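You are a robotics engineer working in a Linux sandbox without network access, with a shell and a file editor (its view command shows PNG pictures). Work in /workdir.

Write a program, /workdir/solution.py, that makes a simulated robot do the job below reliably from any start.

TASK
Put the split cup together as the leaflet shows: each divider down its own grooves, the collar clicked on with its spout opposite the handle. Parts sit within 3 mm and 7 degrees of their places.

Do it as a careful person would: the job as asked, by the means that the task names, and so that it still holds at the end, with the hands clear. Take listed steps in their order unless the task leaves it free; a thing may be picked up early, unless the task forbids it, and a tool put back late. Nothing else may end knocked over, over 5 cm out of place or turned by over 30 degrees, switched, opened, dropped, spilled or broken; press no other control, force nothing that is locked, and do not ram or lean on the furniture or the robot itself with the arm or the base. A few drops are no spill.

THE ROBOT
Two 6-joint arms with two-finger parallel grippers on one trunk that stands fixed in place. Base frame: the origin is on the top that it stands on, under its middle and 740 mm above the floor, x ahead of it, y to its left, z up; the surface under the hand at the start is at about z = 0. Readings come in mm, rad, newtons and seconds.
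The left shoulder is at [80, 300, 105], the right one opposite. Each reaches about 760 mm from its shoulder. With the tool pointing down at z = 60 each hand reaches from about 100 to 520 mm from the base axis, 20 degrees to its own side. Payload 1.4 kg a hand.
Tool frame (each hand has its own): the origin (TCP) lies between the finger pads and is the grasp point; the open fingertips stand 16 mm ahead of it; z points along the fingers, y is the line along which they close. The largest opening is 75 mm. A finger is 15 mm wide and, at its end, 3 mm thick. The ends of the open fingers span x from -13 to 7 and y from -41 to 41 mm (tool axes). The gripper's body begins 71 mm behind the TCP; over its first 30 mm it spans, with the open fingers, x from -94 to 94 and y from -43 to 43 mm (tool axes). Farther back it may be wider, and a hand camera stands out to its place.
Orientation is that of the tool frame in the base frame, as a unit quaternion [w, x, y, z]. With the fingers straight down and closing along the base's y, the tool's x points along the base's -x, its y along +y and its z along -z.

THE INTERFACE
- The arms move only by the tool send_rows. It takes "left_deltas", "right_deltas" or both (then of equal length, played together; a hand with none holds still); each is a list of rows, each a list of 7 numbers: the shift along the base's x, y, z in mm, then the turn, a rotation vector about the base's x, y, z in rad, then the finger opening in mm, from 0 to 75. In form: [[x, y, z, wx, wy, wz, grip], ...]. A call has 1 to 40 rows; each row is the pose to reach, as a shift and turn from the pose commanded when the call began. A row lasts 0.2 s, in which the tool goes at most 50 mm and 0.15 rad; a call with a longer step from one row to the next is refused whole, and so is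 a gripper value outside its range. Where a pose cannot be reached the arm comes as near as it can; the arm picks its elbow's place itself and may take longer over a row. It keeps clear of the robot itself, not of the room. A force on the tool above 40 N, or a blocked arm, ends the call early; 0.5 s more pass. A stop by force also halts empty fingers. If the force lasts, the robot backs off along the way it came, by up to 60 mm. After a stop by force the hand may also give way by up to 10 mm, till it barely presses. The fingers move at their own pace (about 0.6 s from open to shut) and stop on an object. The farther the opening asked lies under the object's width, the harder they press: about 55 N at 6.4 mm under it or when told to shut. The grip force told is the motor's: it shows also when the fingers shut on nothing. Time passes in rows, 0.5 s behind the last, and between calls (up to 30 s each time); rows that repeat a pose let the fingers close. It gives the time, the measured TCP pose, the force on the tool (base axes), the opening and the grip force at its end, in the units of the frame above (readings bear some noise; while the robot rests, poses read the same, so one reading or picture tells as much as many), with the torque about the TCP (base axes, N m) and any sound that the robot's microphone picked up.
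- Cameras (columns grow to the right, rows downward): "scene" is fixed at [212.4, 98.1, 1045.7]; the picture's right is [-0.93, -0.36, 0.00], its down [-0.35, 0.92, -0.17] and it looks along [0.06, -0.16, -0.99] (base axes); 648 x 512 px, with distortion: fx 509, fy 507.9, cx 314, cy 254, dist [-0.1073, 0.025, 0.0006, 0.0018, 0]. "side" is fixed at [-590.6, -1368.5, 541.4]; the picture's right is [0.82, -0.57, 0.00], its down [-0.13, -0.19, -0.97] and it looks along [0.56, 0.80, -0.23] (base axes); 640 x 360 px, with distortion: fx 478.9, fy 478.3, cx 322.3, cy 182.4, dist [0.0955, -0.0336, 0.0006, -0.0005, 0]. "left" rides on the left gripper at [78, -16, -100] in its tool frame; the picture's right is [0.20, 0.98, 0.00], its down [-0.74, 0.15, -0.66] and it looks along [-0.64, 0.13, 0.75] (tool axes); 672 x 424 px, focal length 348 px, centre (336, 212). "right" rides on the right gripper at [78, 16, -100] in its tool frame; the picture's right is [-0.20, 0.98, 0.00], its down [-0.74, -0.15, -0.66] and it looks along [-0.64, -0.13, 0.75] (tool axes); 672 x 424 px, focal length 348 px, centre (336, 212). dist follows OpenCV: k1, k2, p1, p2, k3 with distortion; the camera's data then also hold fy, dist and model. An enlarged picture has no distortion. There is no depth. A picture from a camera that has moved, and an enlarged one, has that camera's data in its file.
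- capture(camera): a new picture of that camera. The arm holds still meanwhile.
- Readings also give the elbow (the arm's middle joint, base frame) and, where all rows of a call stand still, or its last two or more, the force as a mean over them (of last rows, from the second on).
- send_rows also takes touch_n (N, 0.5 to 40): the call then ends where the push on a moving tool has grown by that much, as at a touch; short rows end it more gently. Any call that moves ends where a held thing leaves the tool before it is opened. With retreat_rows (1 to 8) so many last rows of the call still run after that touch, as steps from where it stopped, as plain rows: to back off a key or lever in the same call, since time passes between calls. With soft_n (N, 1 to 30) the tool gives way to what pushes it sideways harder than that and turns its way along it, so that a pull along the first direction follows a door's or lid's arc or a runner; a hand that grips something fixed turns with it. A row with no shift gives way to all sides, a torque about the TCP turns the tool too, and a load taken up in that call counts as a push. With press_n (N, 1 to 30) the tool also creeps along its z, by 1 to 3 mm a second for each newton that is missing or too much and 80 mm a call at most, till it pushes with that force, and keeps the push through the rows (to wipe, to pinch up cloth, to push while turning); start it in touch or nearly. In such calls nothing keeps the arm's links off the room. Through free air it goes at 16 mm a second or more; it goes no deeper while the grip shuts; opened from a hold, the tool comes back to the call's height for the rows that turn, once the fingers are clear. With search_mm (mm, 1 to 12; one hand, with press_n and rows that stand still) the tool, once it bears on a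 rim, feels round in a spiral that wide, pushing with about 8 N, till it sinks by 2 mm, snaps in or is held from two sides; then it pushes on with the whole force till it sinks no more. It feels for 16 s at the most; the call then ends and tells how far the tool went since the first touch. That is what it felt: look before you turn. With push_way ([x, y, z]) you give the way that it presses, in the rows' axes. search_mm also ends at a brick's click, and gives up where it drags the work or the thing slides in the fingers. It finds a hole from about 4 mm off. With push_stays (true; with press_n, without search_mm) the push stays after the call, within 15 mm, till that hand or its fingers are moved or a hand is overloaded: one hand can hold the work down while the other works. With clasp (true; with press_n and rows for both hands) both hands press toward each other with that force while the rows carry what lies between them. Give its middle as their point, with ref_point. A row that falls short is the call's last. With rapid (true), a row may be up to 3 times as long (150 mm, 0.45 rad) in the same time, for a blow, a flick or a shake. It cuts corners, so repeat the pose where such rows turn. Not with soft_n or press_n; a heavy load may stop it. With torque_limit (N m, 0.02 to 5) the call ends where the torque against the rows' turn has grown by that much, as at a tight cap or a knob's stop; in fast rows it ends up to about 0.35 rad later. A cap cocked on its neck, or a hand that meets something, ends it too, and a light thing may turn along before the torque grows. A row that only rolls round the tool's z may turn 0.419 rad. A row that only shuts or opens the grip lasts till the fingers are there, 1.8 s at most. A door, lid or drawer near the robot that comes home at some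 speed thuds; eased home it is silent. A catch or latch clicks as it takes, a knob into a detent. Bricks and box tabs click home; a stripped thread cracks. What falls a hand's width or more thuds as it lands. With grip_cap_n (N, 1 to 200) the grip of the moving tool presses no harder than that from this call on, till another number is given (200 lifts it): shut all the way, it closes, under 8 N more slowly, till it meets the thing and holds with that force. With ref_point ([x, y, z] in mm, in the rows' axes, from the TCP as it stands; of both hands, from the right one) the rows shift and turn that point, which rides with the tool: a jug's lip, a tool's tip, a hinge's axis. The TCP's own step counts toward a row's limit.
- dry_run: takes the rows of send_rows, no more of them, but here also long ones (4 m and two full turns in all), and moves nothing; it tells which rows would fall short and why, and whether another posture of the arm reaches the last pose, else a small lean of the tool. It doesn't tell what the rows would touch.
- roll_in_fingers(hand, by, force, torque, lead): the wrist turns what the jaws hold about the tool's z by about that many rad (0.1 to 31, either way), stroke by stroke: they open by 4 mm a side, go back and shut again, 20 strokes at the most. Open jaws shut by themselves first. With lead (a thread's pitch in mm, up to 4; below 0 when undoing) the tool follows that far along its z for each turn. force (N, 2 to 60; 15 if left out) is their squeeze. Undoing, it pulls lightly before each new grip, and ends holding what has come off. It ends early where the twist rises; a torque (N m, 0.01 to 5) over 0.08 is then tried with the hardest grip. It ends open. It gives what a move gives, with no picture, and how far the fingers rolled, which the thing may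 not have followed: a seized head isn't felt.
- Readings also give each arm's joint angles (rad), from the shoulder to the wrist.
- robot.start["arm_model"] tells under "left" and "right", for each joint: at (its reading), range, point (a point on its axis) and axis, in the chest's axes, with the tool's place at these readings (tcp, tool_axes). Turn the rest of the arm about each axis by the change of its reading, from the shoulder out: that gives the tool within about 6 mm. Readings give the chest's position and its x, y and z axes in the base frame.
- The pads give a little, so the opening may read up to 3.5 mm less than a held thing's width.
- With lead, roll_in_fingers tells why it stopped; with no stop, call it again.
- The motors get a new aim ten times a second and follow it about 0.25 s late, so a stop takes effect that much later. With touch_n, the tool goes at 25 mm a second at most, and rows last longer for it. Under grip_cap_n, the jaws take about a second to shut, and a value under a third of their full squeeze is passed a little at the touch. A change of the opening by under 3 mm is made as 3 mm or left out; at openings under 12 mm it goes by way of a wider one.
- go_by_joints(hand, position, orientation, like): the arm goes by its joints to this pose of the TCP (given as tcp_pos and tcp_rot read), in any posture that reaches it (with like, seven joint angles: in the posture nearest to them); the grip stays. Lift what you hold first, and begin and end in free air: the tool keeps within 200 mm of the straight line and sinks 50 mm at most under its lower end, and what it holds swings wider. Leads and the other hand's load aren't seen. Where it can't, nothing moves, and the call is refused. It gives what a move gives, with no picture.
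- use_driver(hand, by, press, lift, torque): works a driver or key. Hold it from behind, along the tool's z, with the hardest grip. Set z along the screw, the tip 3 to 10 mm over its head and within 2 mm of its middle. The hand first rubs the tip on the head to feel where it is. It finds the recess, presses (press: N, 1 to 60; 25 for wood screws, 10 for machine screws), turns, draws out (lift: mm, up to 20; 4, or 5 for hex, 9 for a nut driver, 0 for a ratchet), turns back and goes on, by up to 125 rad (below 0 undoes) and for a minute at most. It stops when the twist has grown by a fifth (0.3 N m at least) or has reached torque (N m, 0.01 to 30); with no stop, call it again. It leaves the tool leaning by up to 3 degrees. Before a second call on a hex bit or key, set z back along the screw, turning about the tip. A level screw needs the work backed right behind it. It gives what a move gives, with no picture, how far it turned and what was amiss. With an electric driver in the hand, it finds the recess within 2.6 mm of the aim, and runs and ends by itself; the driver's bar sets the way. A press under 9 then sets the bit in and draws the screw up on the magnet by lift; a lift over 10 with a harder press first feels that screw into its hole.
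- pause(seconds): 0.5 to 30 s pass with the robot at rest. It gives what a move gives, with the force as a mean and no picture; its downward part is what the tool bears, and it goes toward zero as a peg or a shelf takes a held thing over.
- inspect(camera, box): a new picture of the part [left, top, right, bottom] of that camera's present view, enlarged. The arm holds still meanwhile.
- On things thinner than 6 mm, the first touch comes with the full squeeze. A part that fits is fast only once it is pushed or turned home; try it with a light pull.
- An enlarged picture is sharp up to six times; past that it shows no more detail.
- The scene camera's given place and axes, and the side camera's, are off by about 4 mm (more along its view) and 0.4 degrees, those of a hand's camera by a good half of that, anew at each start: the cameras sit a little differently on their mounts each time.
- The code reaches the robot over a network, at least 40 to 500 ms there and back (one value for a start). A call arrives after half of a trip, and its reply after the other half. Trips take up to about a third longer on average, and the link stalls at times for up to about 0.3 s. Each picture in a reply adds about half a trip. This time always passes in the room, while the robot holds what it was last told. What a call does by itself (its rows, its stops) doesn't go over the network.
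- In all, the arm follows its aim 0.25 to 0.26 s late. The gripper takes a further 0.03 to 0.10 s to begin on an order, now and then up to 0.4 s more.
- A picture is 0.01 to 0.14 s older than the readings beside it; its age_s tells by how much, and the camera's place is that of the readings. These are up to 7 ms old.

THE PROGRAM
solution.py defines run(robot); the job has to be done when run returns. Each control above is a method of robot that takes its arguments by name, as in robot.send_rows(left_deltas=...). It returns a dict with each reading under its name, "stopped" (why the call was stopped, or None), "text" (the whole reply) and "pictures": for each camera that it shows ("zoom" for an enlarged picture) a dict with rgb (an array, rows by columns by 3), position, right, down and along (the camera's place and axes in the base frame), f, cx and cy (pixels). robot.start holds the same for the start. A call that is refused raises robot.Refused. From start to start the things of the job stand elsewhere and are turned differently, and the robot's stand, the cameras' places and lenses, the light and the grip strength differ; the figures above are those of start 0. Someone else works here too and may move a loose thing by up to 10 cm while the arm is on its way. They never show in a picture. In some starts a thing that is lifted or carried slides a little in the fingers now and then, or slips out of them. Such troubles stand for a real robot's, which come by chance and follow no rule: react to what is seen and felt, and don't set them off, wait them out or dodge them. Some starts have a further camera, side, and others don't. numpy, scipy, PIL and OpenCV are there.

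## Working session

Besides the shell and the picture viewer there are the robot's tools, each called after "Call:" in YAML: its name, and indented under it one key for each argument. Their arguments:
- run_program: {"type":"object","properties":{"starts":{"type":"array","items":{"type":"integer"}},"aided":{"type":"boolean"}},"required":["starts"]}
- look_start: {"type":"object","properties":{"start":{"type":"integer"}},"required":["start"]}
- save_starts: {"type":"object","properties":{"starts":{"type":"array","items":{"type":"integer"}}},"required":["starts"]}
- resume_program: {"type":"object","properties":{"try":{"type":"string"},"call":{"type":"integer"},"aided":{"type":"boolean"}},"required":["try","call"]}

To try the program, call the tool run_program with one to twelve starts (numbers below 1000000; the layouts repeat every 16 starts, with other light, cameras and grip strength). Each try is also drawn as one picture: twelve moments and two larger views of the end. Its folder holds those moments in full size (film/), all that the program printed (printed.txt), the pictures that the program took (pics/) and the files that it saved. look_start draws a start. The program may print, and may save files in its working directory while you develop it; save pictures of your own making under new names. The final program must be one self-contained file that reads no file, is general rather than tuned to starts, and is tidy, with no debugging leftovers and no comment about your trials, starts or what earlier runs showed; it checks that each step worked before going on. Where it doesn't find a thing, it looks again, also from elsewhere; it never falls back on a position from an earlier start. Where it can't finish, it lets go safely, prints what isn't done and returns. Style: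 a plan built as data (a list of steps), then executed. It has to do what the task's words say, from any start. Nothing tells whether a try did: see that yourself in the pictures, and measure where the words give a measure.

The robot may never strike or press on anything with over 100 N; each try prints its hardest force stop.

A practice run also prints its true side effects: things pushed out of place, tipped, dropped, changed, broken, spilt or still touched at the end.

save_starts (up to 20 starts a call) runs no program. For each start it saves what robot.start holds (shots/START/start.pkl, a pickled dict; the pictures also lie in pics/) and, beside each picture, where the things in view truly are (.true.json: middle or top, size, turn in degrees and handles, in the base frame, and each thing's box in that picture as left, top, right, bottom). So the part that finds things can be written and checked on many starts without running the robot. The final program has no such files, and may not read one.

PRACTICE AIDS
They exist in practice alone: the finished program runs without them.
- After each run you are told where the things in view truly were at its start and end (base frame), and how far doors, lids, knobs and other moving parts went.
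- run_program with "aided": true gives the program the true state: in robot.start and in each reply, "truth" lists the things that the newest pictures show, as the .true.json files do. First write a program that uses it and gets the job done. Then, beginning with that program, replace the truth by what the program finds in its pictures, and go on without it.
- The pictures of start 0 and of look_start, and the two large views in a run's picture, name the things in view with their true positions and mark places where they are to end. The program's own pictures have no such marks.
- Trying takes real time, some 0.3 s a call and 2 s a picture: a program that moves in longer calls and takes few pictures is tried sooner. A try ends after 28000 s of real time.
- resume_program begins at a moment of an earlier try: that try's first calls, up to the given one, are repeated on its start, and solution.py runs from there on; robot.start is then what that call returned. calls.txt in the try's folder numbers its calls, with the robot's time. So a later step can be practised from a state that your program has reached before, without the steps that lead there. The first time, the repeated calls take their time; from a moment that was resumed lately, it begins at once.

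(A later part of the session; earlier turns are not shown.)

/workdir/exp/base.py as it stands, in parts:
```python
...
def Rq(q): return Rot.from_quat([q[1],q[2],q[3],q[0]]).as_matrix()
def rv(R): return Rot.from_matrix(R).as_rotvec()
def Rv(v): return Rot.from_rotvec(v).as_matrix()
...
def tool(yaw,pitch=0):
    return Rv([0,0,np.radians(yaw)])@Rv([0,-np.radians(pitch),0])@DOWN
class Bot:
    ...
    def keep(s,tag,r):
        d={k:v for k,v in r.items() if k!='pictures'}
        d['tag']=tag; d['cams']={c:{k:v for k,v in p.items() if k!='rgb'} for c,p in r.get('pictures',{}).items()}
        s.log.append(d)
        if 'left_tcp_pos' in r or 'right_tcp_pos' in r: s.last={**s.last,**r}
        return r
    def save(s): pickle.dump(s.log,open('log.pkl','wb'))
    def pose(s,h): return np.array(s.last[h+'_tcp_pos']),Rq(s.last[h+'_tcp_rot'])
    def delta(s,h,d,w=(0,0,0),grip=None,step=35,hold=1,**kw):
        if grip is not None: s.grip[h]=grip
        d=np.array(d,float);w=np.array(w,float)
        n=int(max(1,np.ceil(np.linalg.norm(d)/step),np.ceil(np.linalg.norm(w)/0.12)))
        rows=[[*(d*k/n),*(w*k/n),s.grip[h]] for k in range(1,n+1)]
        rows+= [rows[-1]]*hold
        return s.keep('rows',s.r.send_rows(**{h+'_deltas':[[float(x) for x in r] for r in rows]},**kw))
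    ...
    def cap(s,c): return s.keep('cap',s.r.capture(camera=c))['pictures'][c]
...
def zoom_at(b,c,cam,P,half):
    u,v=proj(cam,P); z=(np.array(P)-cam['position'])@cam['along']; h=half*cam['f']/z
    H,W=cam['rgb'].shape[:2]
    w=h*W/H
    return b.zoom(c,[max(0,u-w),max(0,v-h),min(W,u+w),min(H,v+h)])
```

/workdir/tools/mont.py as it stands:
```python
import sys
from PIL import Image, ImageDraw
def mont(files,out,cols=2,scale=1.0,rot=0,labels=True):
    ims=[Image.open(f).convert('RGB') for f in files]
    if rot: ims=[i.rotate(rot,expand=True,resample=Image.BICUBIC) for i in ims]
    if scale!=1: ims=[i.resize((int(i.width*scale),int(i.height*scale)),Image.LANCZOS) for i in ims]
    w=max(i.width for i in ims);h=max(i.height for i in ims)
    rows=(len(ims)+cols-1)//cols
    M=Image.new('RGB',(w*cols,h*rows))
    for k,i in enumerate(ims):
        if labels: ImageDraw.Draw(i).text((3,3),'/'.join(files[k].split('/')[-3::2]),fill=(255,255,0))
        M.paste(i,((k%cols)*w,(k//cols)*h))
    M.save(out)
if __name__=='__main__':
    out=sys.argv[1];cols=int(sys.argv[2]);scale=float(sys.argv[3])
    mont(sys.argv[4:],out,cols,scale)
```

View /workdir/v/a.png

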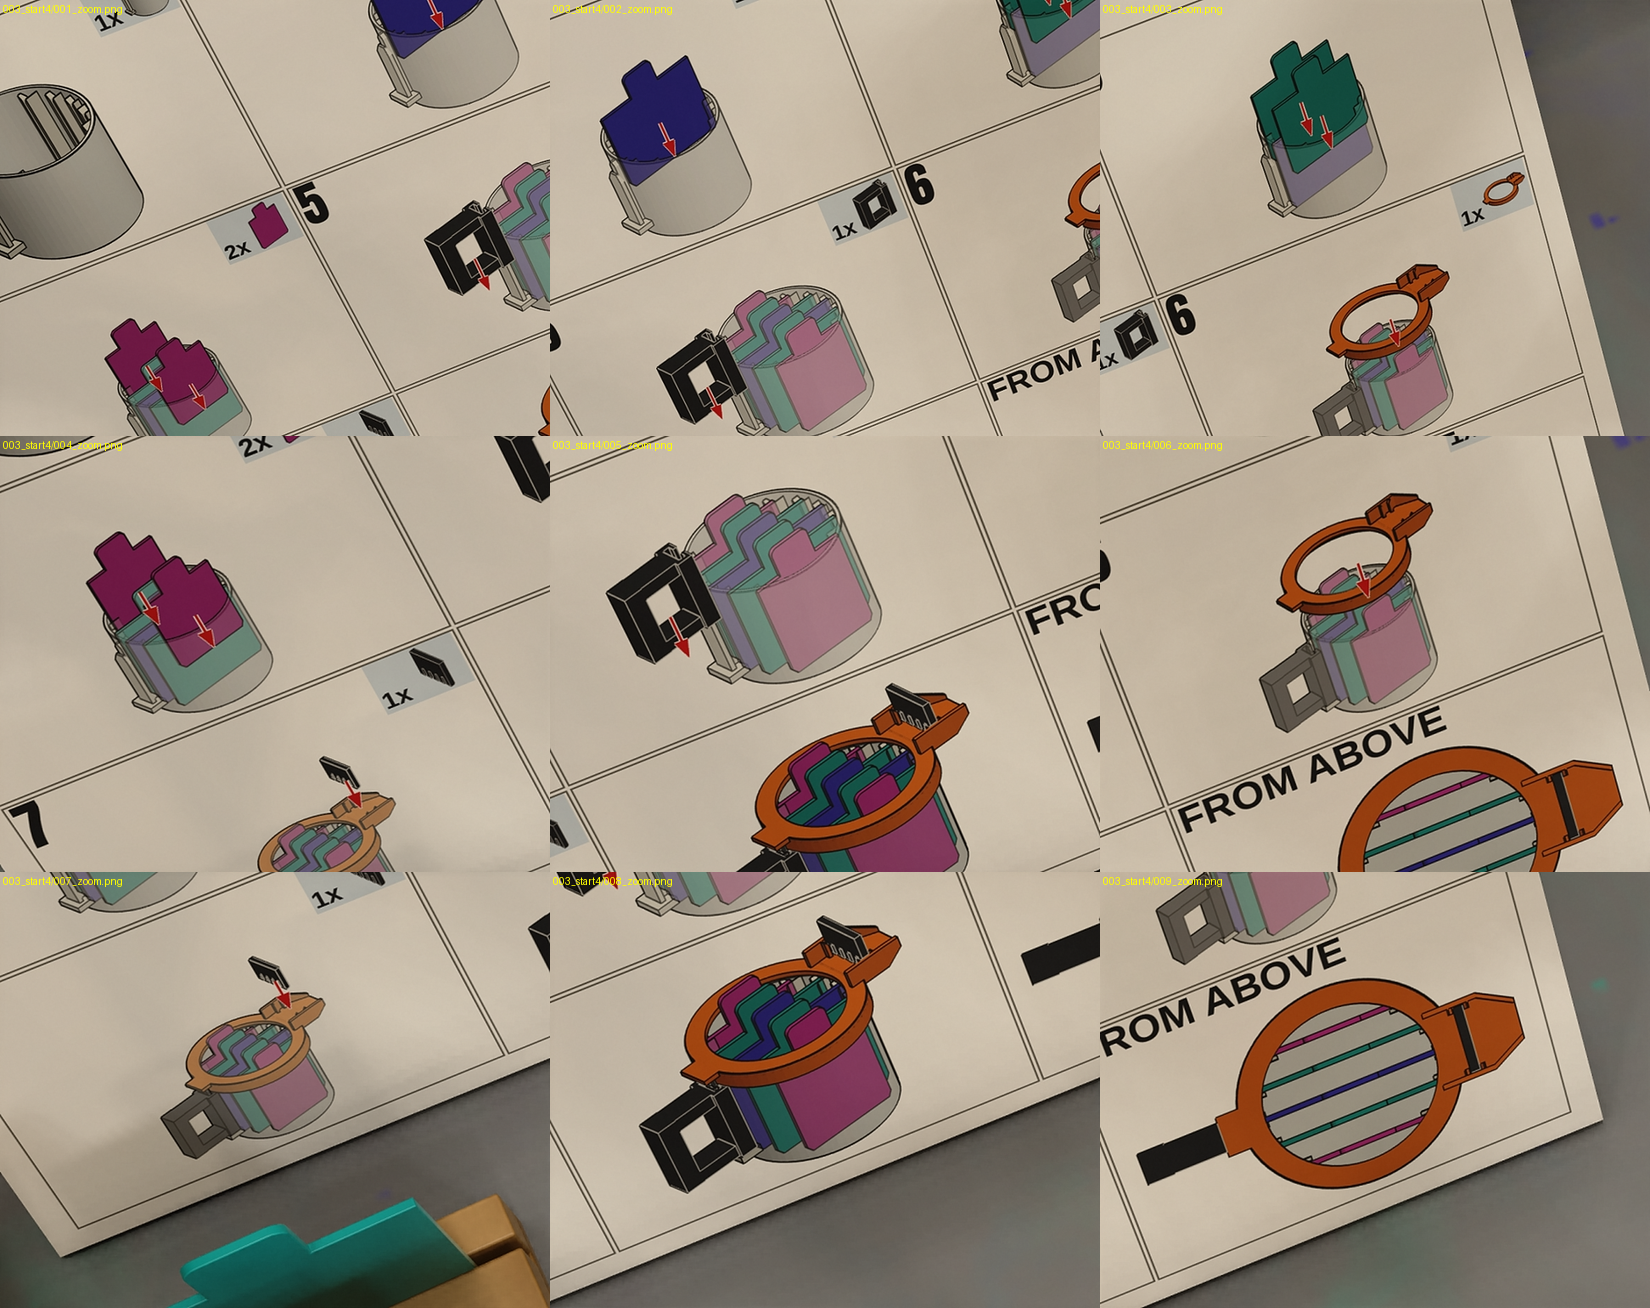

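View /workdir/v/b.png

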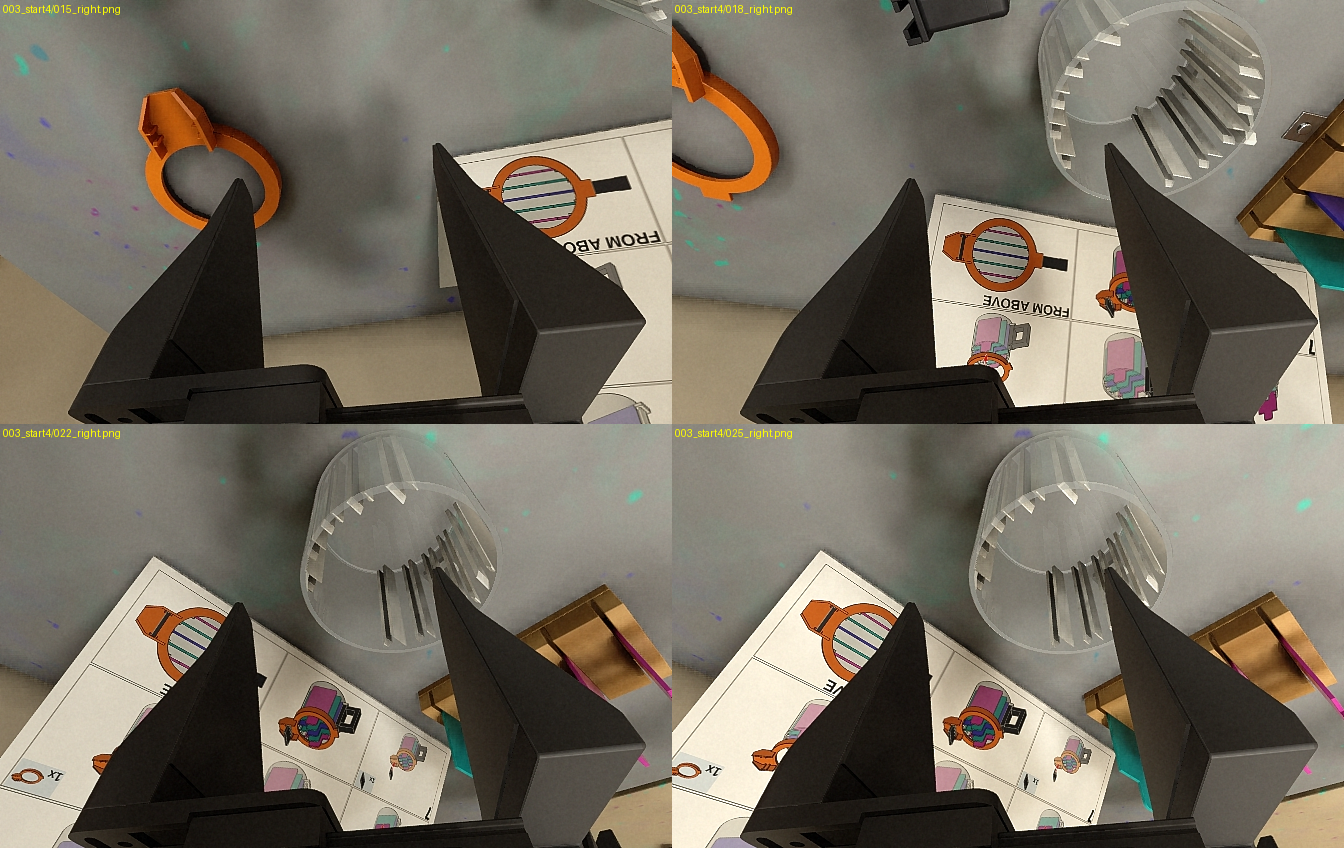

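```bash
cd /workdir; cat > exp/kin.py <<'E'
class Arm:
    def __init__(s,start,h):
        m=start['arm_model'][h]; k=[0,1,3,4,5,6]; c=np.array(start['chest position'])
        s.q0=np.array(m['at'])[k]; s.lim=np.array(m['range'])[k]; s.pt=np.array(m['point'])[k]+c
        s.ax=np.array(m['axis'])[k]; s.ax/=np.linalg.norm(s.ax,axis=1)[:,None]
        s.p0=np.array(m['tcp'])+c; s.R0=Rot.from_matrix(np.array(m['tool_axes']).T).as_matrix()
    def fk(s,q,full=False):
        R=np.eye(3);t=np.zeros(3);P=[];A=[]
        for i in range(6):
            P.append(R@s.pt[i]+t);A.append(R@s.ax[i])
            Ri=Rv(s.ax[i]*(q[i]-s.q0[i])); t=t+R@(s.pt[i]-Ri@s.pt[i]); R=R@Ri
        p=R@s.p0+t
        if full: return p,R@s.R0,np.array(P),np.array(A)
        return p,R@s.R0
    def ik(s,p,R,q=None):
        if q is None:
            q=s.q0.copy(); d=np.array(p)[:2]-s.pt[0][:2]; d0=s.p0[:2]-s.pt[0][:2]
            q[0]+=(np.arctan2(d[1],d[0])-np.arctan2(d0[1],d0[0]))*np.sign(s.ax[0][2])
        q=np.array(q,float)
        for i in range(60):
            p1,R1,P,A=s.fk(q,True)
            e=np.r_[p-p1,200*rv(R@R1.T)]
            if np.abs(e).max()<0.02: break
            J=np.vstack([np.cross(A,p1-P).T,200*A.T])
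            dq=np.linalg.solve(J.T@J+100*np.eye(6),J.T@e); q+=dq*min(1,0.4/np.abs(dq).max())
        return q,np.abs(e).max(),np.minimum(q-s.lim[:,0],s.lim[:,1]-q)
E
cat > /tmp/t.py <<'E'
exec(open('exp/base.py').read());exec(open('exp/kin.py').read())
log=pickle.load(open('runs/003_start4/log.pkl','rb'))
st=log[0]
A={h:Arm(st,h) for h in('left','right')}
for l in log[10:]:
    if 'right_joint angles' in l:
        q=np.array(l['right_joint angles'])[[0,1,3,4,5,6]]
        p,R=A['right'].fk(q); print(q,p-l['right_tcp_pos'],np.degrees(rv(R@Rq(l['right_tcp_rot']).T)))
print([k for k in log[11]]); print([k for k in log[14]]);print(log[14]['text'])
def show(h,p,yaw,pitches):
    o=[]
    for pi in pitches:
        q,e,m=A[h].ik(np.array(p,float),tool(yaw,pi)); o.append(f"{pi}:{'X' if e>1 else '%.2f/j%d'%(m.min(),m.argmin()+1)}")
    print(h,p,yaw,' '.join(o))
P=[0,15,25,35,45,60,75]
for z in (110,160,215):
    show('left',[338,-60,z],-90,P); show('right',[338,-60,z],90,P)
    for x in (273,441): show('left',[x,180,z],-90,P); show('right',[x,180,z],90,P)
    show('left',[353,-158,z],-45,P);show('left',[136,-34,z],-45,P);show('left',[255,85,z],-45,P)
    show('right',[353,-158,z],135,P);show('right',[353,-158,z],-45,P);
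    print()
E
python3 /tmp/t.py
```

```text
[0.01 0.45 1.18 1.52 1.56 0.01] [ 0.23  0.04 -0.35] [ 0.04  0.02 -0.06]
[0.01 0.45 1.18 1.53 1.56 0.  ] [ 0.13  0.04 -0.63] [0.04 0.08 0.17]
[0.11 0.42 1.19 1.52 1.56 0.1 ] [ 0.31 -0.01  0.38] [ 0.07 -0.08 -0.06]
[0.17 0.41 1.2  1.53 1.56 0.16] [-0.11 -0.46 -0.17] [-0.06  0.08  0.06]
[0.45 0.4  1.2  1.53 1.57 0.09] [ 0.1  -0.08 -0.23] [-0.06  0.01 -0.01]
[0.52 0.43 1.17 1.53 1.57 0.06] [-0.18 -0.47 -0.4 ] [-0.12  0.06 -0.02]
[ 0.59  0.44  1.15  1.53  1.57 -0.15] [-0.36 -0.06  0.06] [ 0.02 -0.04  0.16]
[ 0.66  0.46  1.13  1.53  1.57 -0.33] [0.34 0.07 0.17] [ 0.14 -0.04 -0.04]
[ 0.66  0.46  1.13  1.53  1.57 -0.33] [-0.13 -0.34  0.22] [-0.02 -0.06 -0.02]
[ 0.67  0.46  1.13  1.53  1.58 -0.35] [-0.03  0.21 -0.11] [-0.02 -0.16  0.03]
['stopped', 'text', 'clock', 'left_tcp_pos', 'left_tcp_rot', 'left_force', 'left_wrist_torque', 'left_width', 'left_grasp_force', 'left_joint angles', 'left_elbow', 'right_tcp_pos', 'right_tcp_rot', 'right_force', 'right_wrist_torque', 'right_width', 'right_grasp_force', 'right_joint angles', 'right_elbow', 'right hand out of reach, approached as far as the arm can', "right joints allow a turn about the tool's z of", 'chest position', 'chest axes', 'truth', 'tag', 'cams']
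['stopped', 'text', 'taken', 'truth', 'tag', 'cams']
taken
left [338, -60, 110] -90 0:X 15:0.22/j4 25:0.48/j4 35:0.72/j4 45:0.97/j4 60:0.82/j5 75:0.66/j5
right [338, -60, 110] 90 0:0.15/j4 15:0.38/j4 25:0.53/j4 35:0.67/j4 45:0.83/j4 60:0.61/j5 75:0.37/j5
left [273, 180, 110] -90 0:0.28/j4 15:0.38/j4 25:0.43/j4 35:0.46/j4 45:0.47/j4 60:0.42/j4 75:0.00/j6
right [273, 180, 110] 90 0:X 15:X 25:0.27/j4 35:0.68/j4 45:1.01/j4 60:1.08/j5 75:0.99/j5
left [441, 180, 110] -90 0:0.11/j4 15:0.22/j4 25:0.28/j4 35:0.32/j4 45:0.35/j4 60:0.35/j4 75:0.18/j4
right [441, 180, 110] 90 0:X 15:X 25:X 35:X 45:X 60:0.85/j5 75:0.72/j5
left [353, -158, 110] -45 0:X 15:X 25:X 35:0.69/j4 45:1.05/j4 60:1.30/j5 75:1.00/j4
left [136, -34, 110] -45 0:0.19/j4 15:0.47/j4 25:0.65/j4 35:0.84/j4 45:0.90/j3 60:0.66/j3 75:0.41/j3
left [255, 85, 110] -45 0:0.25/j4 15:0.53/j4 25:0.72/j4 35:0.83/j3 45:0.66/j3 60:0.40/j3 75:0.14/j3
right [353, -158, 110] 135 0:0.27/j4 15:0.14/j4 25:0.03/j6 35:-0.09/j6 45:-0.24/j6 60:-0.49/j6 75:-0.78/j6
right [353, -158, 110] -45 0:0.24/j4 15:0.33/j4 25:0.37/j4 35:0.40/j4 45:0.41/j4 60:0.36/j4 75:-0.00/j6

left [338, -60, 160] -90 0:X 15:-0.14/j4 25:0.25/j4 35:0.52/j4 45:0.77/j4 60:0.82/j5 75:0.66/j5
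right [338, -60, 160] 90 0:-0.07/j4 15:0.18/j4 25:0.33/j4 35:0.47/j4 45:0.63/j4 60:0.61/j5 75:0.37/j5
left [273, 180, 160] -90 0:0.08/j4 15:0.18/j4 25:0.23/j4 35:0.27/j4 45:0.27/j4 60:0.22/j4 75:-0.04/j4
right [273, 180, 160] 90 0:X 15:X 25:X 35:0.44/j4 45:0.81/j4 60:1.08/j5 75:0.99/j5
left [441, 180, 160] -90 0:-0.13/j4 15:-0.00/j4 25:0.06/j4 35:0.11/j4 45:0.15/j4 60:0.16/j4 75:-0.00/j4
right [441, 180, 160] 90 0:X 15:X 25:X 35:X 45:X 60:0.72/j3 75:0.72/j5
left [353, -158, 160] -45 0:X 15:X 25:X 35:0.42/j4 45:0.85/j4 60:1.30/j5 75:1.15/j3
left [136, -34, 160] -45 0:-0.03/j4 15:0.26/j4 25:0.45/j4 35:0.64/j4 45:0.84/j4 60:0.83/j3 75:0.56/j3
left [255, 85, 160] -45 0:0.05/j4 15:0.33/j4 25:0.52/j4 35:0.71/j4 45:0.86/j3 60:0.59/j3 75:0.33/j3
right [353, -158, 160] 135 0:0.07/j4 15:-0.06/j4 25:-0.17/j4 35:-0.29/j4 45:-0.44/j4 60:-0.68/j4 75:-0.94/j4
right [353, -158, 160] -45 0:0.04/j4 15:0.13/j4 25:0.17/j4 35:0.20/j4 45:0.21/j4 60:0.16/j4 75:-0.08/j4

left [338, -60, 215] -90 0:X 15:X 25:X 35:0.25/j4 45:0.54/j4 60:0.82/j5 75:0.66/j5
right [338, -60, 215] 90 0:-0.47/j4 15:-0.09/j4 25:0.08/j4 35:0.24/j4 45:0.41/j4 60:0.61/j5 75:0.37/j5
left [273, 180, 215] -90 0:-0.15/j4 15:-0.04/j4 25:0.02/j4 35:0.05/j4 45:0.06/j4 60:0.00/j4 75:-0.26/j4
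right [273, 180, 215] 90 0:X 15:X 25:X 35:X 45:0.55/j4 60:1.08/j5 75:0.99/j5
left [441, 180, 215] -90 0:X 15:-0.43/j4 25:-0.26/j4 35:-0.17/j4 45:-0.11/j4 60:-0.08/j4 75:-0.23/j4
right [441, 180, 215] 90 0:X 15:X 25:X 35:X 45:X 60:X 75:0.72/j5
left [353, -158, 215] -45 0:X 15:X 25:X 35:X 45:0.57/j4 60:1.15/j4 75:1.25/j5
left [136, -34, 215] -45 0:-0.33/j4 15:0.02/j4 25:0.22/j4 35:0.42/j4 45:0.62/j4 60:0.85/j5 75:0.67/j5
left [255, 85, 215] -45 0:-0.20/j4 15:0.10/j4 25:0.30/j4 35:0.50/j4 45:0.70/j4 60:0.82/j3 75:0.55/j3
right [353, -158, 215] 135 0:-0.17/j4 15:-0.31/j4 25:-0.43/j4 35:-0.57/j4 45:-0.72/j4 60:-0.97/j4 75:-1.19/j4
right [353, -158, 215] -45 0:-0.22/j4 15:-0.12/j4 25:-0.07/j4 35:-0.03/j4 45:-0.02/j4 60:-0.06/j4 75:-0.30/j4
```

```bash
cd /workdir; cat >> exp/kin.py <<'E'
def joints(b,h): return np.array(b.last[h+'_joint angles'])[[0,1,3,4,5,6]]
def jmove(b,A,h,p,R,grip=None,fix=1,speed=1.0,**kw):
    if grip is not None: b.grip[h]=grip
    p=np.array(p,float)
    q0=joints(b,h); q1,e,m=A[h].ik(p,R)
    if e>1 or m.min()<0.02: print('UNREACH',h,p,e,m); return None
    p0,R0=A[h].fk(q0)
    n=1
    while True:
        ps=[A[h].fk(q0+(q1-q0)*k/n) for k in range(n+1)]
        if all(np.linalg.norm(a[0]-c[0])<40*speed and np.linalg.norm(rv(a[1]@c[1].T))<0.13*speed for a,c in zip(ps,ps[1:])): break
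        n+=1
    rows=[[*(a-p0),*rv(c@R0.T),b.grip[h]] for a,c in ps[1:]]
    r=b.keep('rows',b.r.send_rows(**{h+'_deltas':[[float(x) for x in r] for r in rows]},**kw))
    pm,Rm=b.pose(h); s=f"jm {h} {p} err {pm-p} {np.degrees(rv(Rm@R.T))} {r['stopped']}"
    for i in range(fix):
        pm,Rm=b.pose(h); r=b.delta(h,p-pm,rv(R@Rm.T),hold=0)
        pm,Rm=b.pose(h); s+=f" | {pm-p} {np.degrees(rv(Rm@R.T))}"
    print(s,'F',r[h+'_force'])
    return r
CAM={'left':np.array([78,-16,-100.]),'right':np.array([78,16,-100.])}
def look_pose(h,target,yaw,pitch,dist,elev):
    """hand pose whose camera is dist from target, seen elev degrees above horizontal"""
    R=tool(yaw,pitch); a=np.radians(yaw); e=np.radians(elev)
    c=np.array(target)+dist*np.array([-np.cos(a)*np.cos(e),-np.sin(a)*np.cos(e),np.sin(e)])
    return c-R@CAM[h],R
E
cat > exp/e2.py <<'E'
def run(robot):
    b=Bot(robot); A={h:Arm(robot.start,h) for h in('left','right')}
    cup=np.array([338,-60,0.])
    def shot(h,pts):
        c=b.cap(h)
        for P,half in pts: zoom_at(b,h,c,P,half)
    jmove(b,A,'right',[370,-250,150],tool(20,10))
    jmove(b,A,'right',[338,-60,150],tool(90,5))
    shot('right',[(cup+[0,0,80],70),(cup+[0,48,90],30),(cup+[0,-48,90],30)])
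    jmove(b,A,'right',[338,-150,150],tool(90,0))
    shot('right',[(cup+[0,0,60],80),(cup+[0,48,90],30),(cup+[0,-48,90],30)])
    jmove(b,A,'right',[270,-60,150],tool(0,0))
    shot('right',[(cup+[0,0,60],80),(cup+[0,55,80],30),(cup+[0,-48,90],30)])
    # left looks at rail
    jmove(b,A,'right',[300,-300,150],tool(0,0))
    jmove(b,A,'left',[300,250,190],tool(-45,30))
    jmove(b,A,'left',[300,100,190],tool(-60,30))
    jmove(b,A,'left',[320,20,140],tool(-70,15))
    shot('left',[(cup+[0,0,60],80),(cup+[0,58,70],25),(cup+[0,58,40],45)])
    jmove(b,A,'left',[270,30,150],tool(-30,10))
    jmove(b,A,'left',[250,0,100],tool(-10,25))
    shot('left',[(cup+[0,0,60],80),(cup+[0,58,70],25),(cup+[0,58,40],45)])
    # right hand seen from left
    jmove(b,A,'left',[230,-30,130],tool(-70,35))
    shot('left',[([300,-300,200],130)])
    b.delta('right',[0,0,0],grip=10)
    shot('left',[([300,-300,200],130)])
    b.delta('right',[0,0,0],grip=75)
    # collar, comb
    jmove(b,A,'right',[440,-368,70],tool(0,0))
    shot('right',[([453,-368,14],70),([395,-365,20],30),([510,-370,14],30)])
    jmove(b,A,'right',[400,-400,80],tool(45,0))
    shot('right',[([453,-368,14],70),([395,-365,20],30)])
    jmove(b,A,'right',[300,-350,110],tool(0,0))
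    jmove(b,A,'right',[250,-350,70],tool(0,0))
    shot('right',[([278,-350,20],35)])
    jmove(b,A,'right',[278,-390,70],tool(90,0))
    shot('right',[([278,-350,20],35)])
    b.save()
E
cat exp/base.py exp/kin.py exp/e2.py > solution.py
```

```text
(no output)
```

Call:
run_program:
  starts: [4]
  aided: true

```text
start 4: the program ran to its end; ended at 56 s after 69 calls; force stops 0; side effects: none; picture: runs/004_start4/film.png
truly, at the start (base frame, mm): purple divider middle [399.0, 180.0, 62.0], turned -90.0 degrees; teal divider middle [357.0, 180.0, 62.0], turned -90.0 degrees; teal divider middle [441.0, 180.0, 62.0], turned -90.0 degrees; pink divider middle [273.0, 180.0, 62.0], turned -90.0 degrees; pink divider middle [315.0, 180.0, 62.0], turned -90.0 degrees; black handle middle [317.0, -167.0, 32.0], turned -66.0 degrees; flow comb middle [278.0, -350.0, 24.0], turned 0.0 degrees; spout collar middle [453.0, -368.0, 14.0], turned 177.0 degrees; split cup middle [338.0, -52.0, 48.0], turned -90.0 degrees; cup leaflet middle [593.0, 32.0, 133.0], turned -92.0 degrees
truly, at the end (base frame, mm): purple divider middle [399.0, 180.0, 62.0], turned -90.0 degrees; teal divider middle [357.0, 180.0, 62.0], turned -90.0 degrees; teal divider middle [441.0, 180.0, 62.0], turned -90.0 degrees; pink divider middle [273.0, 180.0, 62.0], turned -90.0 degrees; pink divider middle [315.0, 180.0, 62.0], turned -90.0 degrees; black handle middle [317.0, -167.0, 32.0], turned -66.0 degrees; flow comb middle [278.0, -350.0, 24.0], turned 0.0 degrees; spout collar middle [453.0, -368.0, 14.0], turned 177.0 degrees; split cup middle [338.0, -52.0, 48.0], turned -90.0 degrees; cup leaflet middle [593.0, 32.0, 133.0], turned -92.0 degrees
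jm right [ 370. -250.  150.] err [ 0.5 -2.4 -0.9] [-0.53  0.6  -0.63] None | [ 0.5 -0.4 -0.7] [ 0.12  0.   -0.21] F [6.0, -0.2, 3.1]
jm right [338. -60. 150.] err [-0.8 -1.1  3.2] [ 0.59 -0.09  0.24] None | [-1.4  0.5  1.6] [ 0.35 -0.02  0.4 ] F [-0.7, -2.2, 0.1]
jm right [ 338. -150.  150.] err [ 0.3  7.7 -4. ] [-0.08  0.89 -0.16] None | [-0.7 -1.3 -0.3] [0.   0.16 0.32] F [4.4, 3.7, 2.6]
jm right [270. -60. 150.] err [ 1.3 -4.9  2.6] [-0.69  0.23  0.23] None | [0.9 0.3 2.3] [ 0.   -0.34 -0.34] F [1.2, -0.1, -0.8]
jm right [ 300. -300.  150.] err [ 0.2  1.3 -3.2] [-0.8   0.69 -0.11] None | [-0.3  0.6 -0.6] [-0.11  0.    0.34] F [0.8, 1.0, 0.2]
jm left [300. 250. 190.] err [1.1 2.  0.3] [0.34 0.47 0.87] None | [-0.2  0.4  0.4] [ 0.12 -0.05 -0.03] F [1.6, 2.0, 1.8]
jm left [300. 100. 190.] err [-3.4  0.9 -3.2] [-0.16  0.38 -0.94] None | [ 0.7 -0.6  0.7] [-0.52 -0.11 -0.14] F [-4.4, 1.7, -3.9]
jm left [320.  20. 140.] err [ 2.1 -0.2  1.6] [-0.45 -0.47  0.76] None | [ 0.7 -1.1  0.6] [ 0.04 -0.32  0.  ] F [-4.2, 4.7, -2.9]
jm left [270.  30. 150.] err [ 2.3 -3.  -3.4] [ 0.12  0.8  -0.86] None | [-0.3  0.5  1.2] [-0.07  0.4   0.09] F [3.2, -3.6, 2.9]
jm left [250.   0. 100.] err [-1.6  1.7 -0.3] [0.93 0.22 0.09] None | [-0.6 -0.2 -0.2] [-0.06 -0.16  0.12] F [1.4, -1.7, 0.7]
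jm left [230. -30. 130.] err [-0.1 -0.5 -0.1] [-0.05  0.59  0.31] None | [ 0.2 -0.5  0.3] [-0.38  0.13 -0.16] F [0.5, -2.1, 0.1]
jm right [ 440. -368.   70.] err [-4.8  2.5  3.2] [0.23 0.23 0.  ] None | [0.8 0.  0.3] [ 0.11 -0.11  0.  ] F [-5.6, 1.3, -1.3]
jm right [ 400. -400.   80.] err [ 4.1 -1.6 -5.2] [ 0.29  0.49 -0.08] None | [-0.3 -0.6 -0.1] [ 0.09 -0.21  0.03] F [7.5, -1.0, 1.6]
jm right [ 300. -350.  110.] err [ 3.6 -1.1  1.9] [-0.34 -0.8   0.46] None | [-0.9  0.1  0.3] [-0.23  0.    0.11] F [3.0, -0.7, 1.6]
jm right [ 250. -350.   70.] err [-2.1  2.5  1.7] [-0.11  0.69 -0.23] None | [-1.1 -0.5  0.3] [0.   0.23 0.11] F [2.1, 0.3, -0.7]
jm right [ 278. -390.   70.] err [ 1.7 -1.1  0. ] [ 0.32  0.16 -0.65] None | [-0.7 -0.3 -0.3] [ 0.24  0.08 -0.08] F [2.8, -0.2, 0.0]
```

```bash
cd /workdir; P=runs/004_start4/pics; ls $P | grep png | tr '\n' ' '; F=($(ls $P/*.png | tail -n +5)); python3 tools/mont.py v/a.png 2 1 ${F[@]:0:8};  python3 tools/mont.py v/b.png 2 1 ${F[@]:12:8}; python3 tools/mont.py v/c.png 2 1 ${F[@]:20:4} ${F[@]:25:2} ${F[@]:29:2}
```

```text
000_left.png 000_right.png 000_scene.png 000_side.png 006_right.png 007_zoom.png 008_zoom.png 009_zoom.png 012_right.png 013_zoom.png 014_zoom.png 015_zoom.png 019_right.png 020_zoom.png 021_zoom.png 022_zoom.png 033_left.png 034_zoom.png 035_zoom.png 036_zoom.png 042_left.png 043_zoom.png 044_zoom.png 045_zoom.png 049_left.png 050_zoom.png 052_left.png 053_zoom.png 058_right.png 059_zoom.png 060_zoom.png 061_zoom.png 064_right.png 065_zoom.png 067_zoom.png 073_right.png 074_zoom.png 077_right.png 078_zoom.png 
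```

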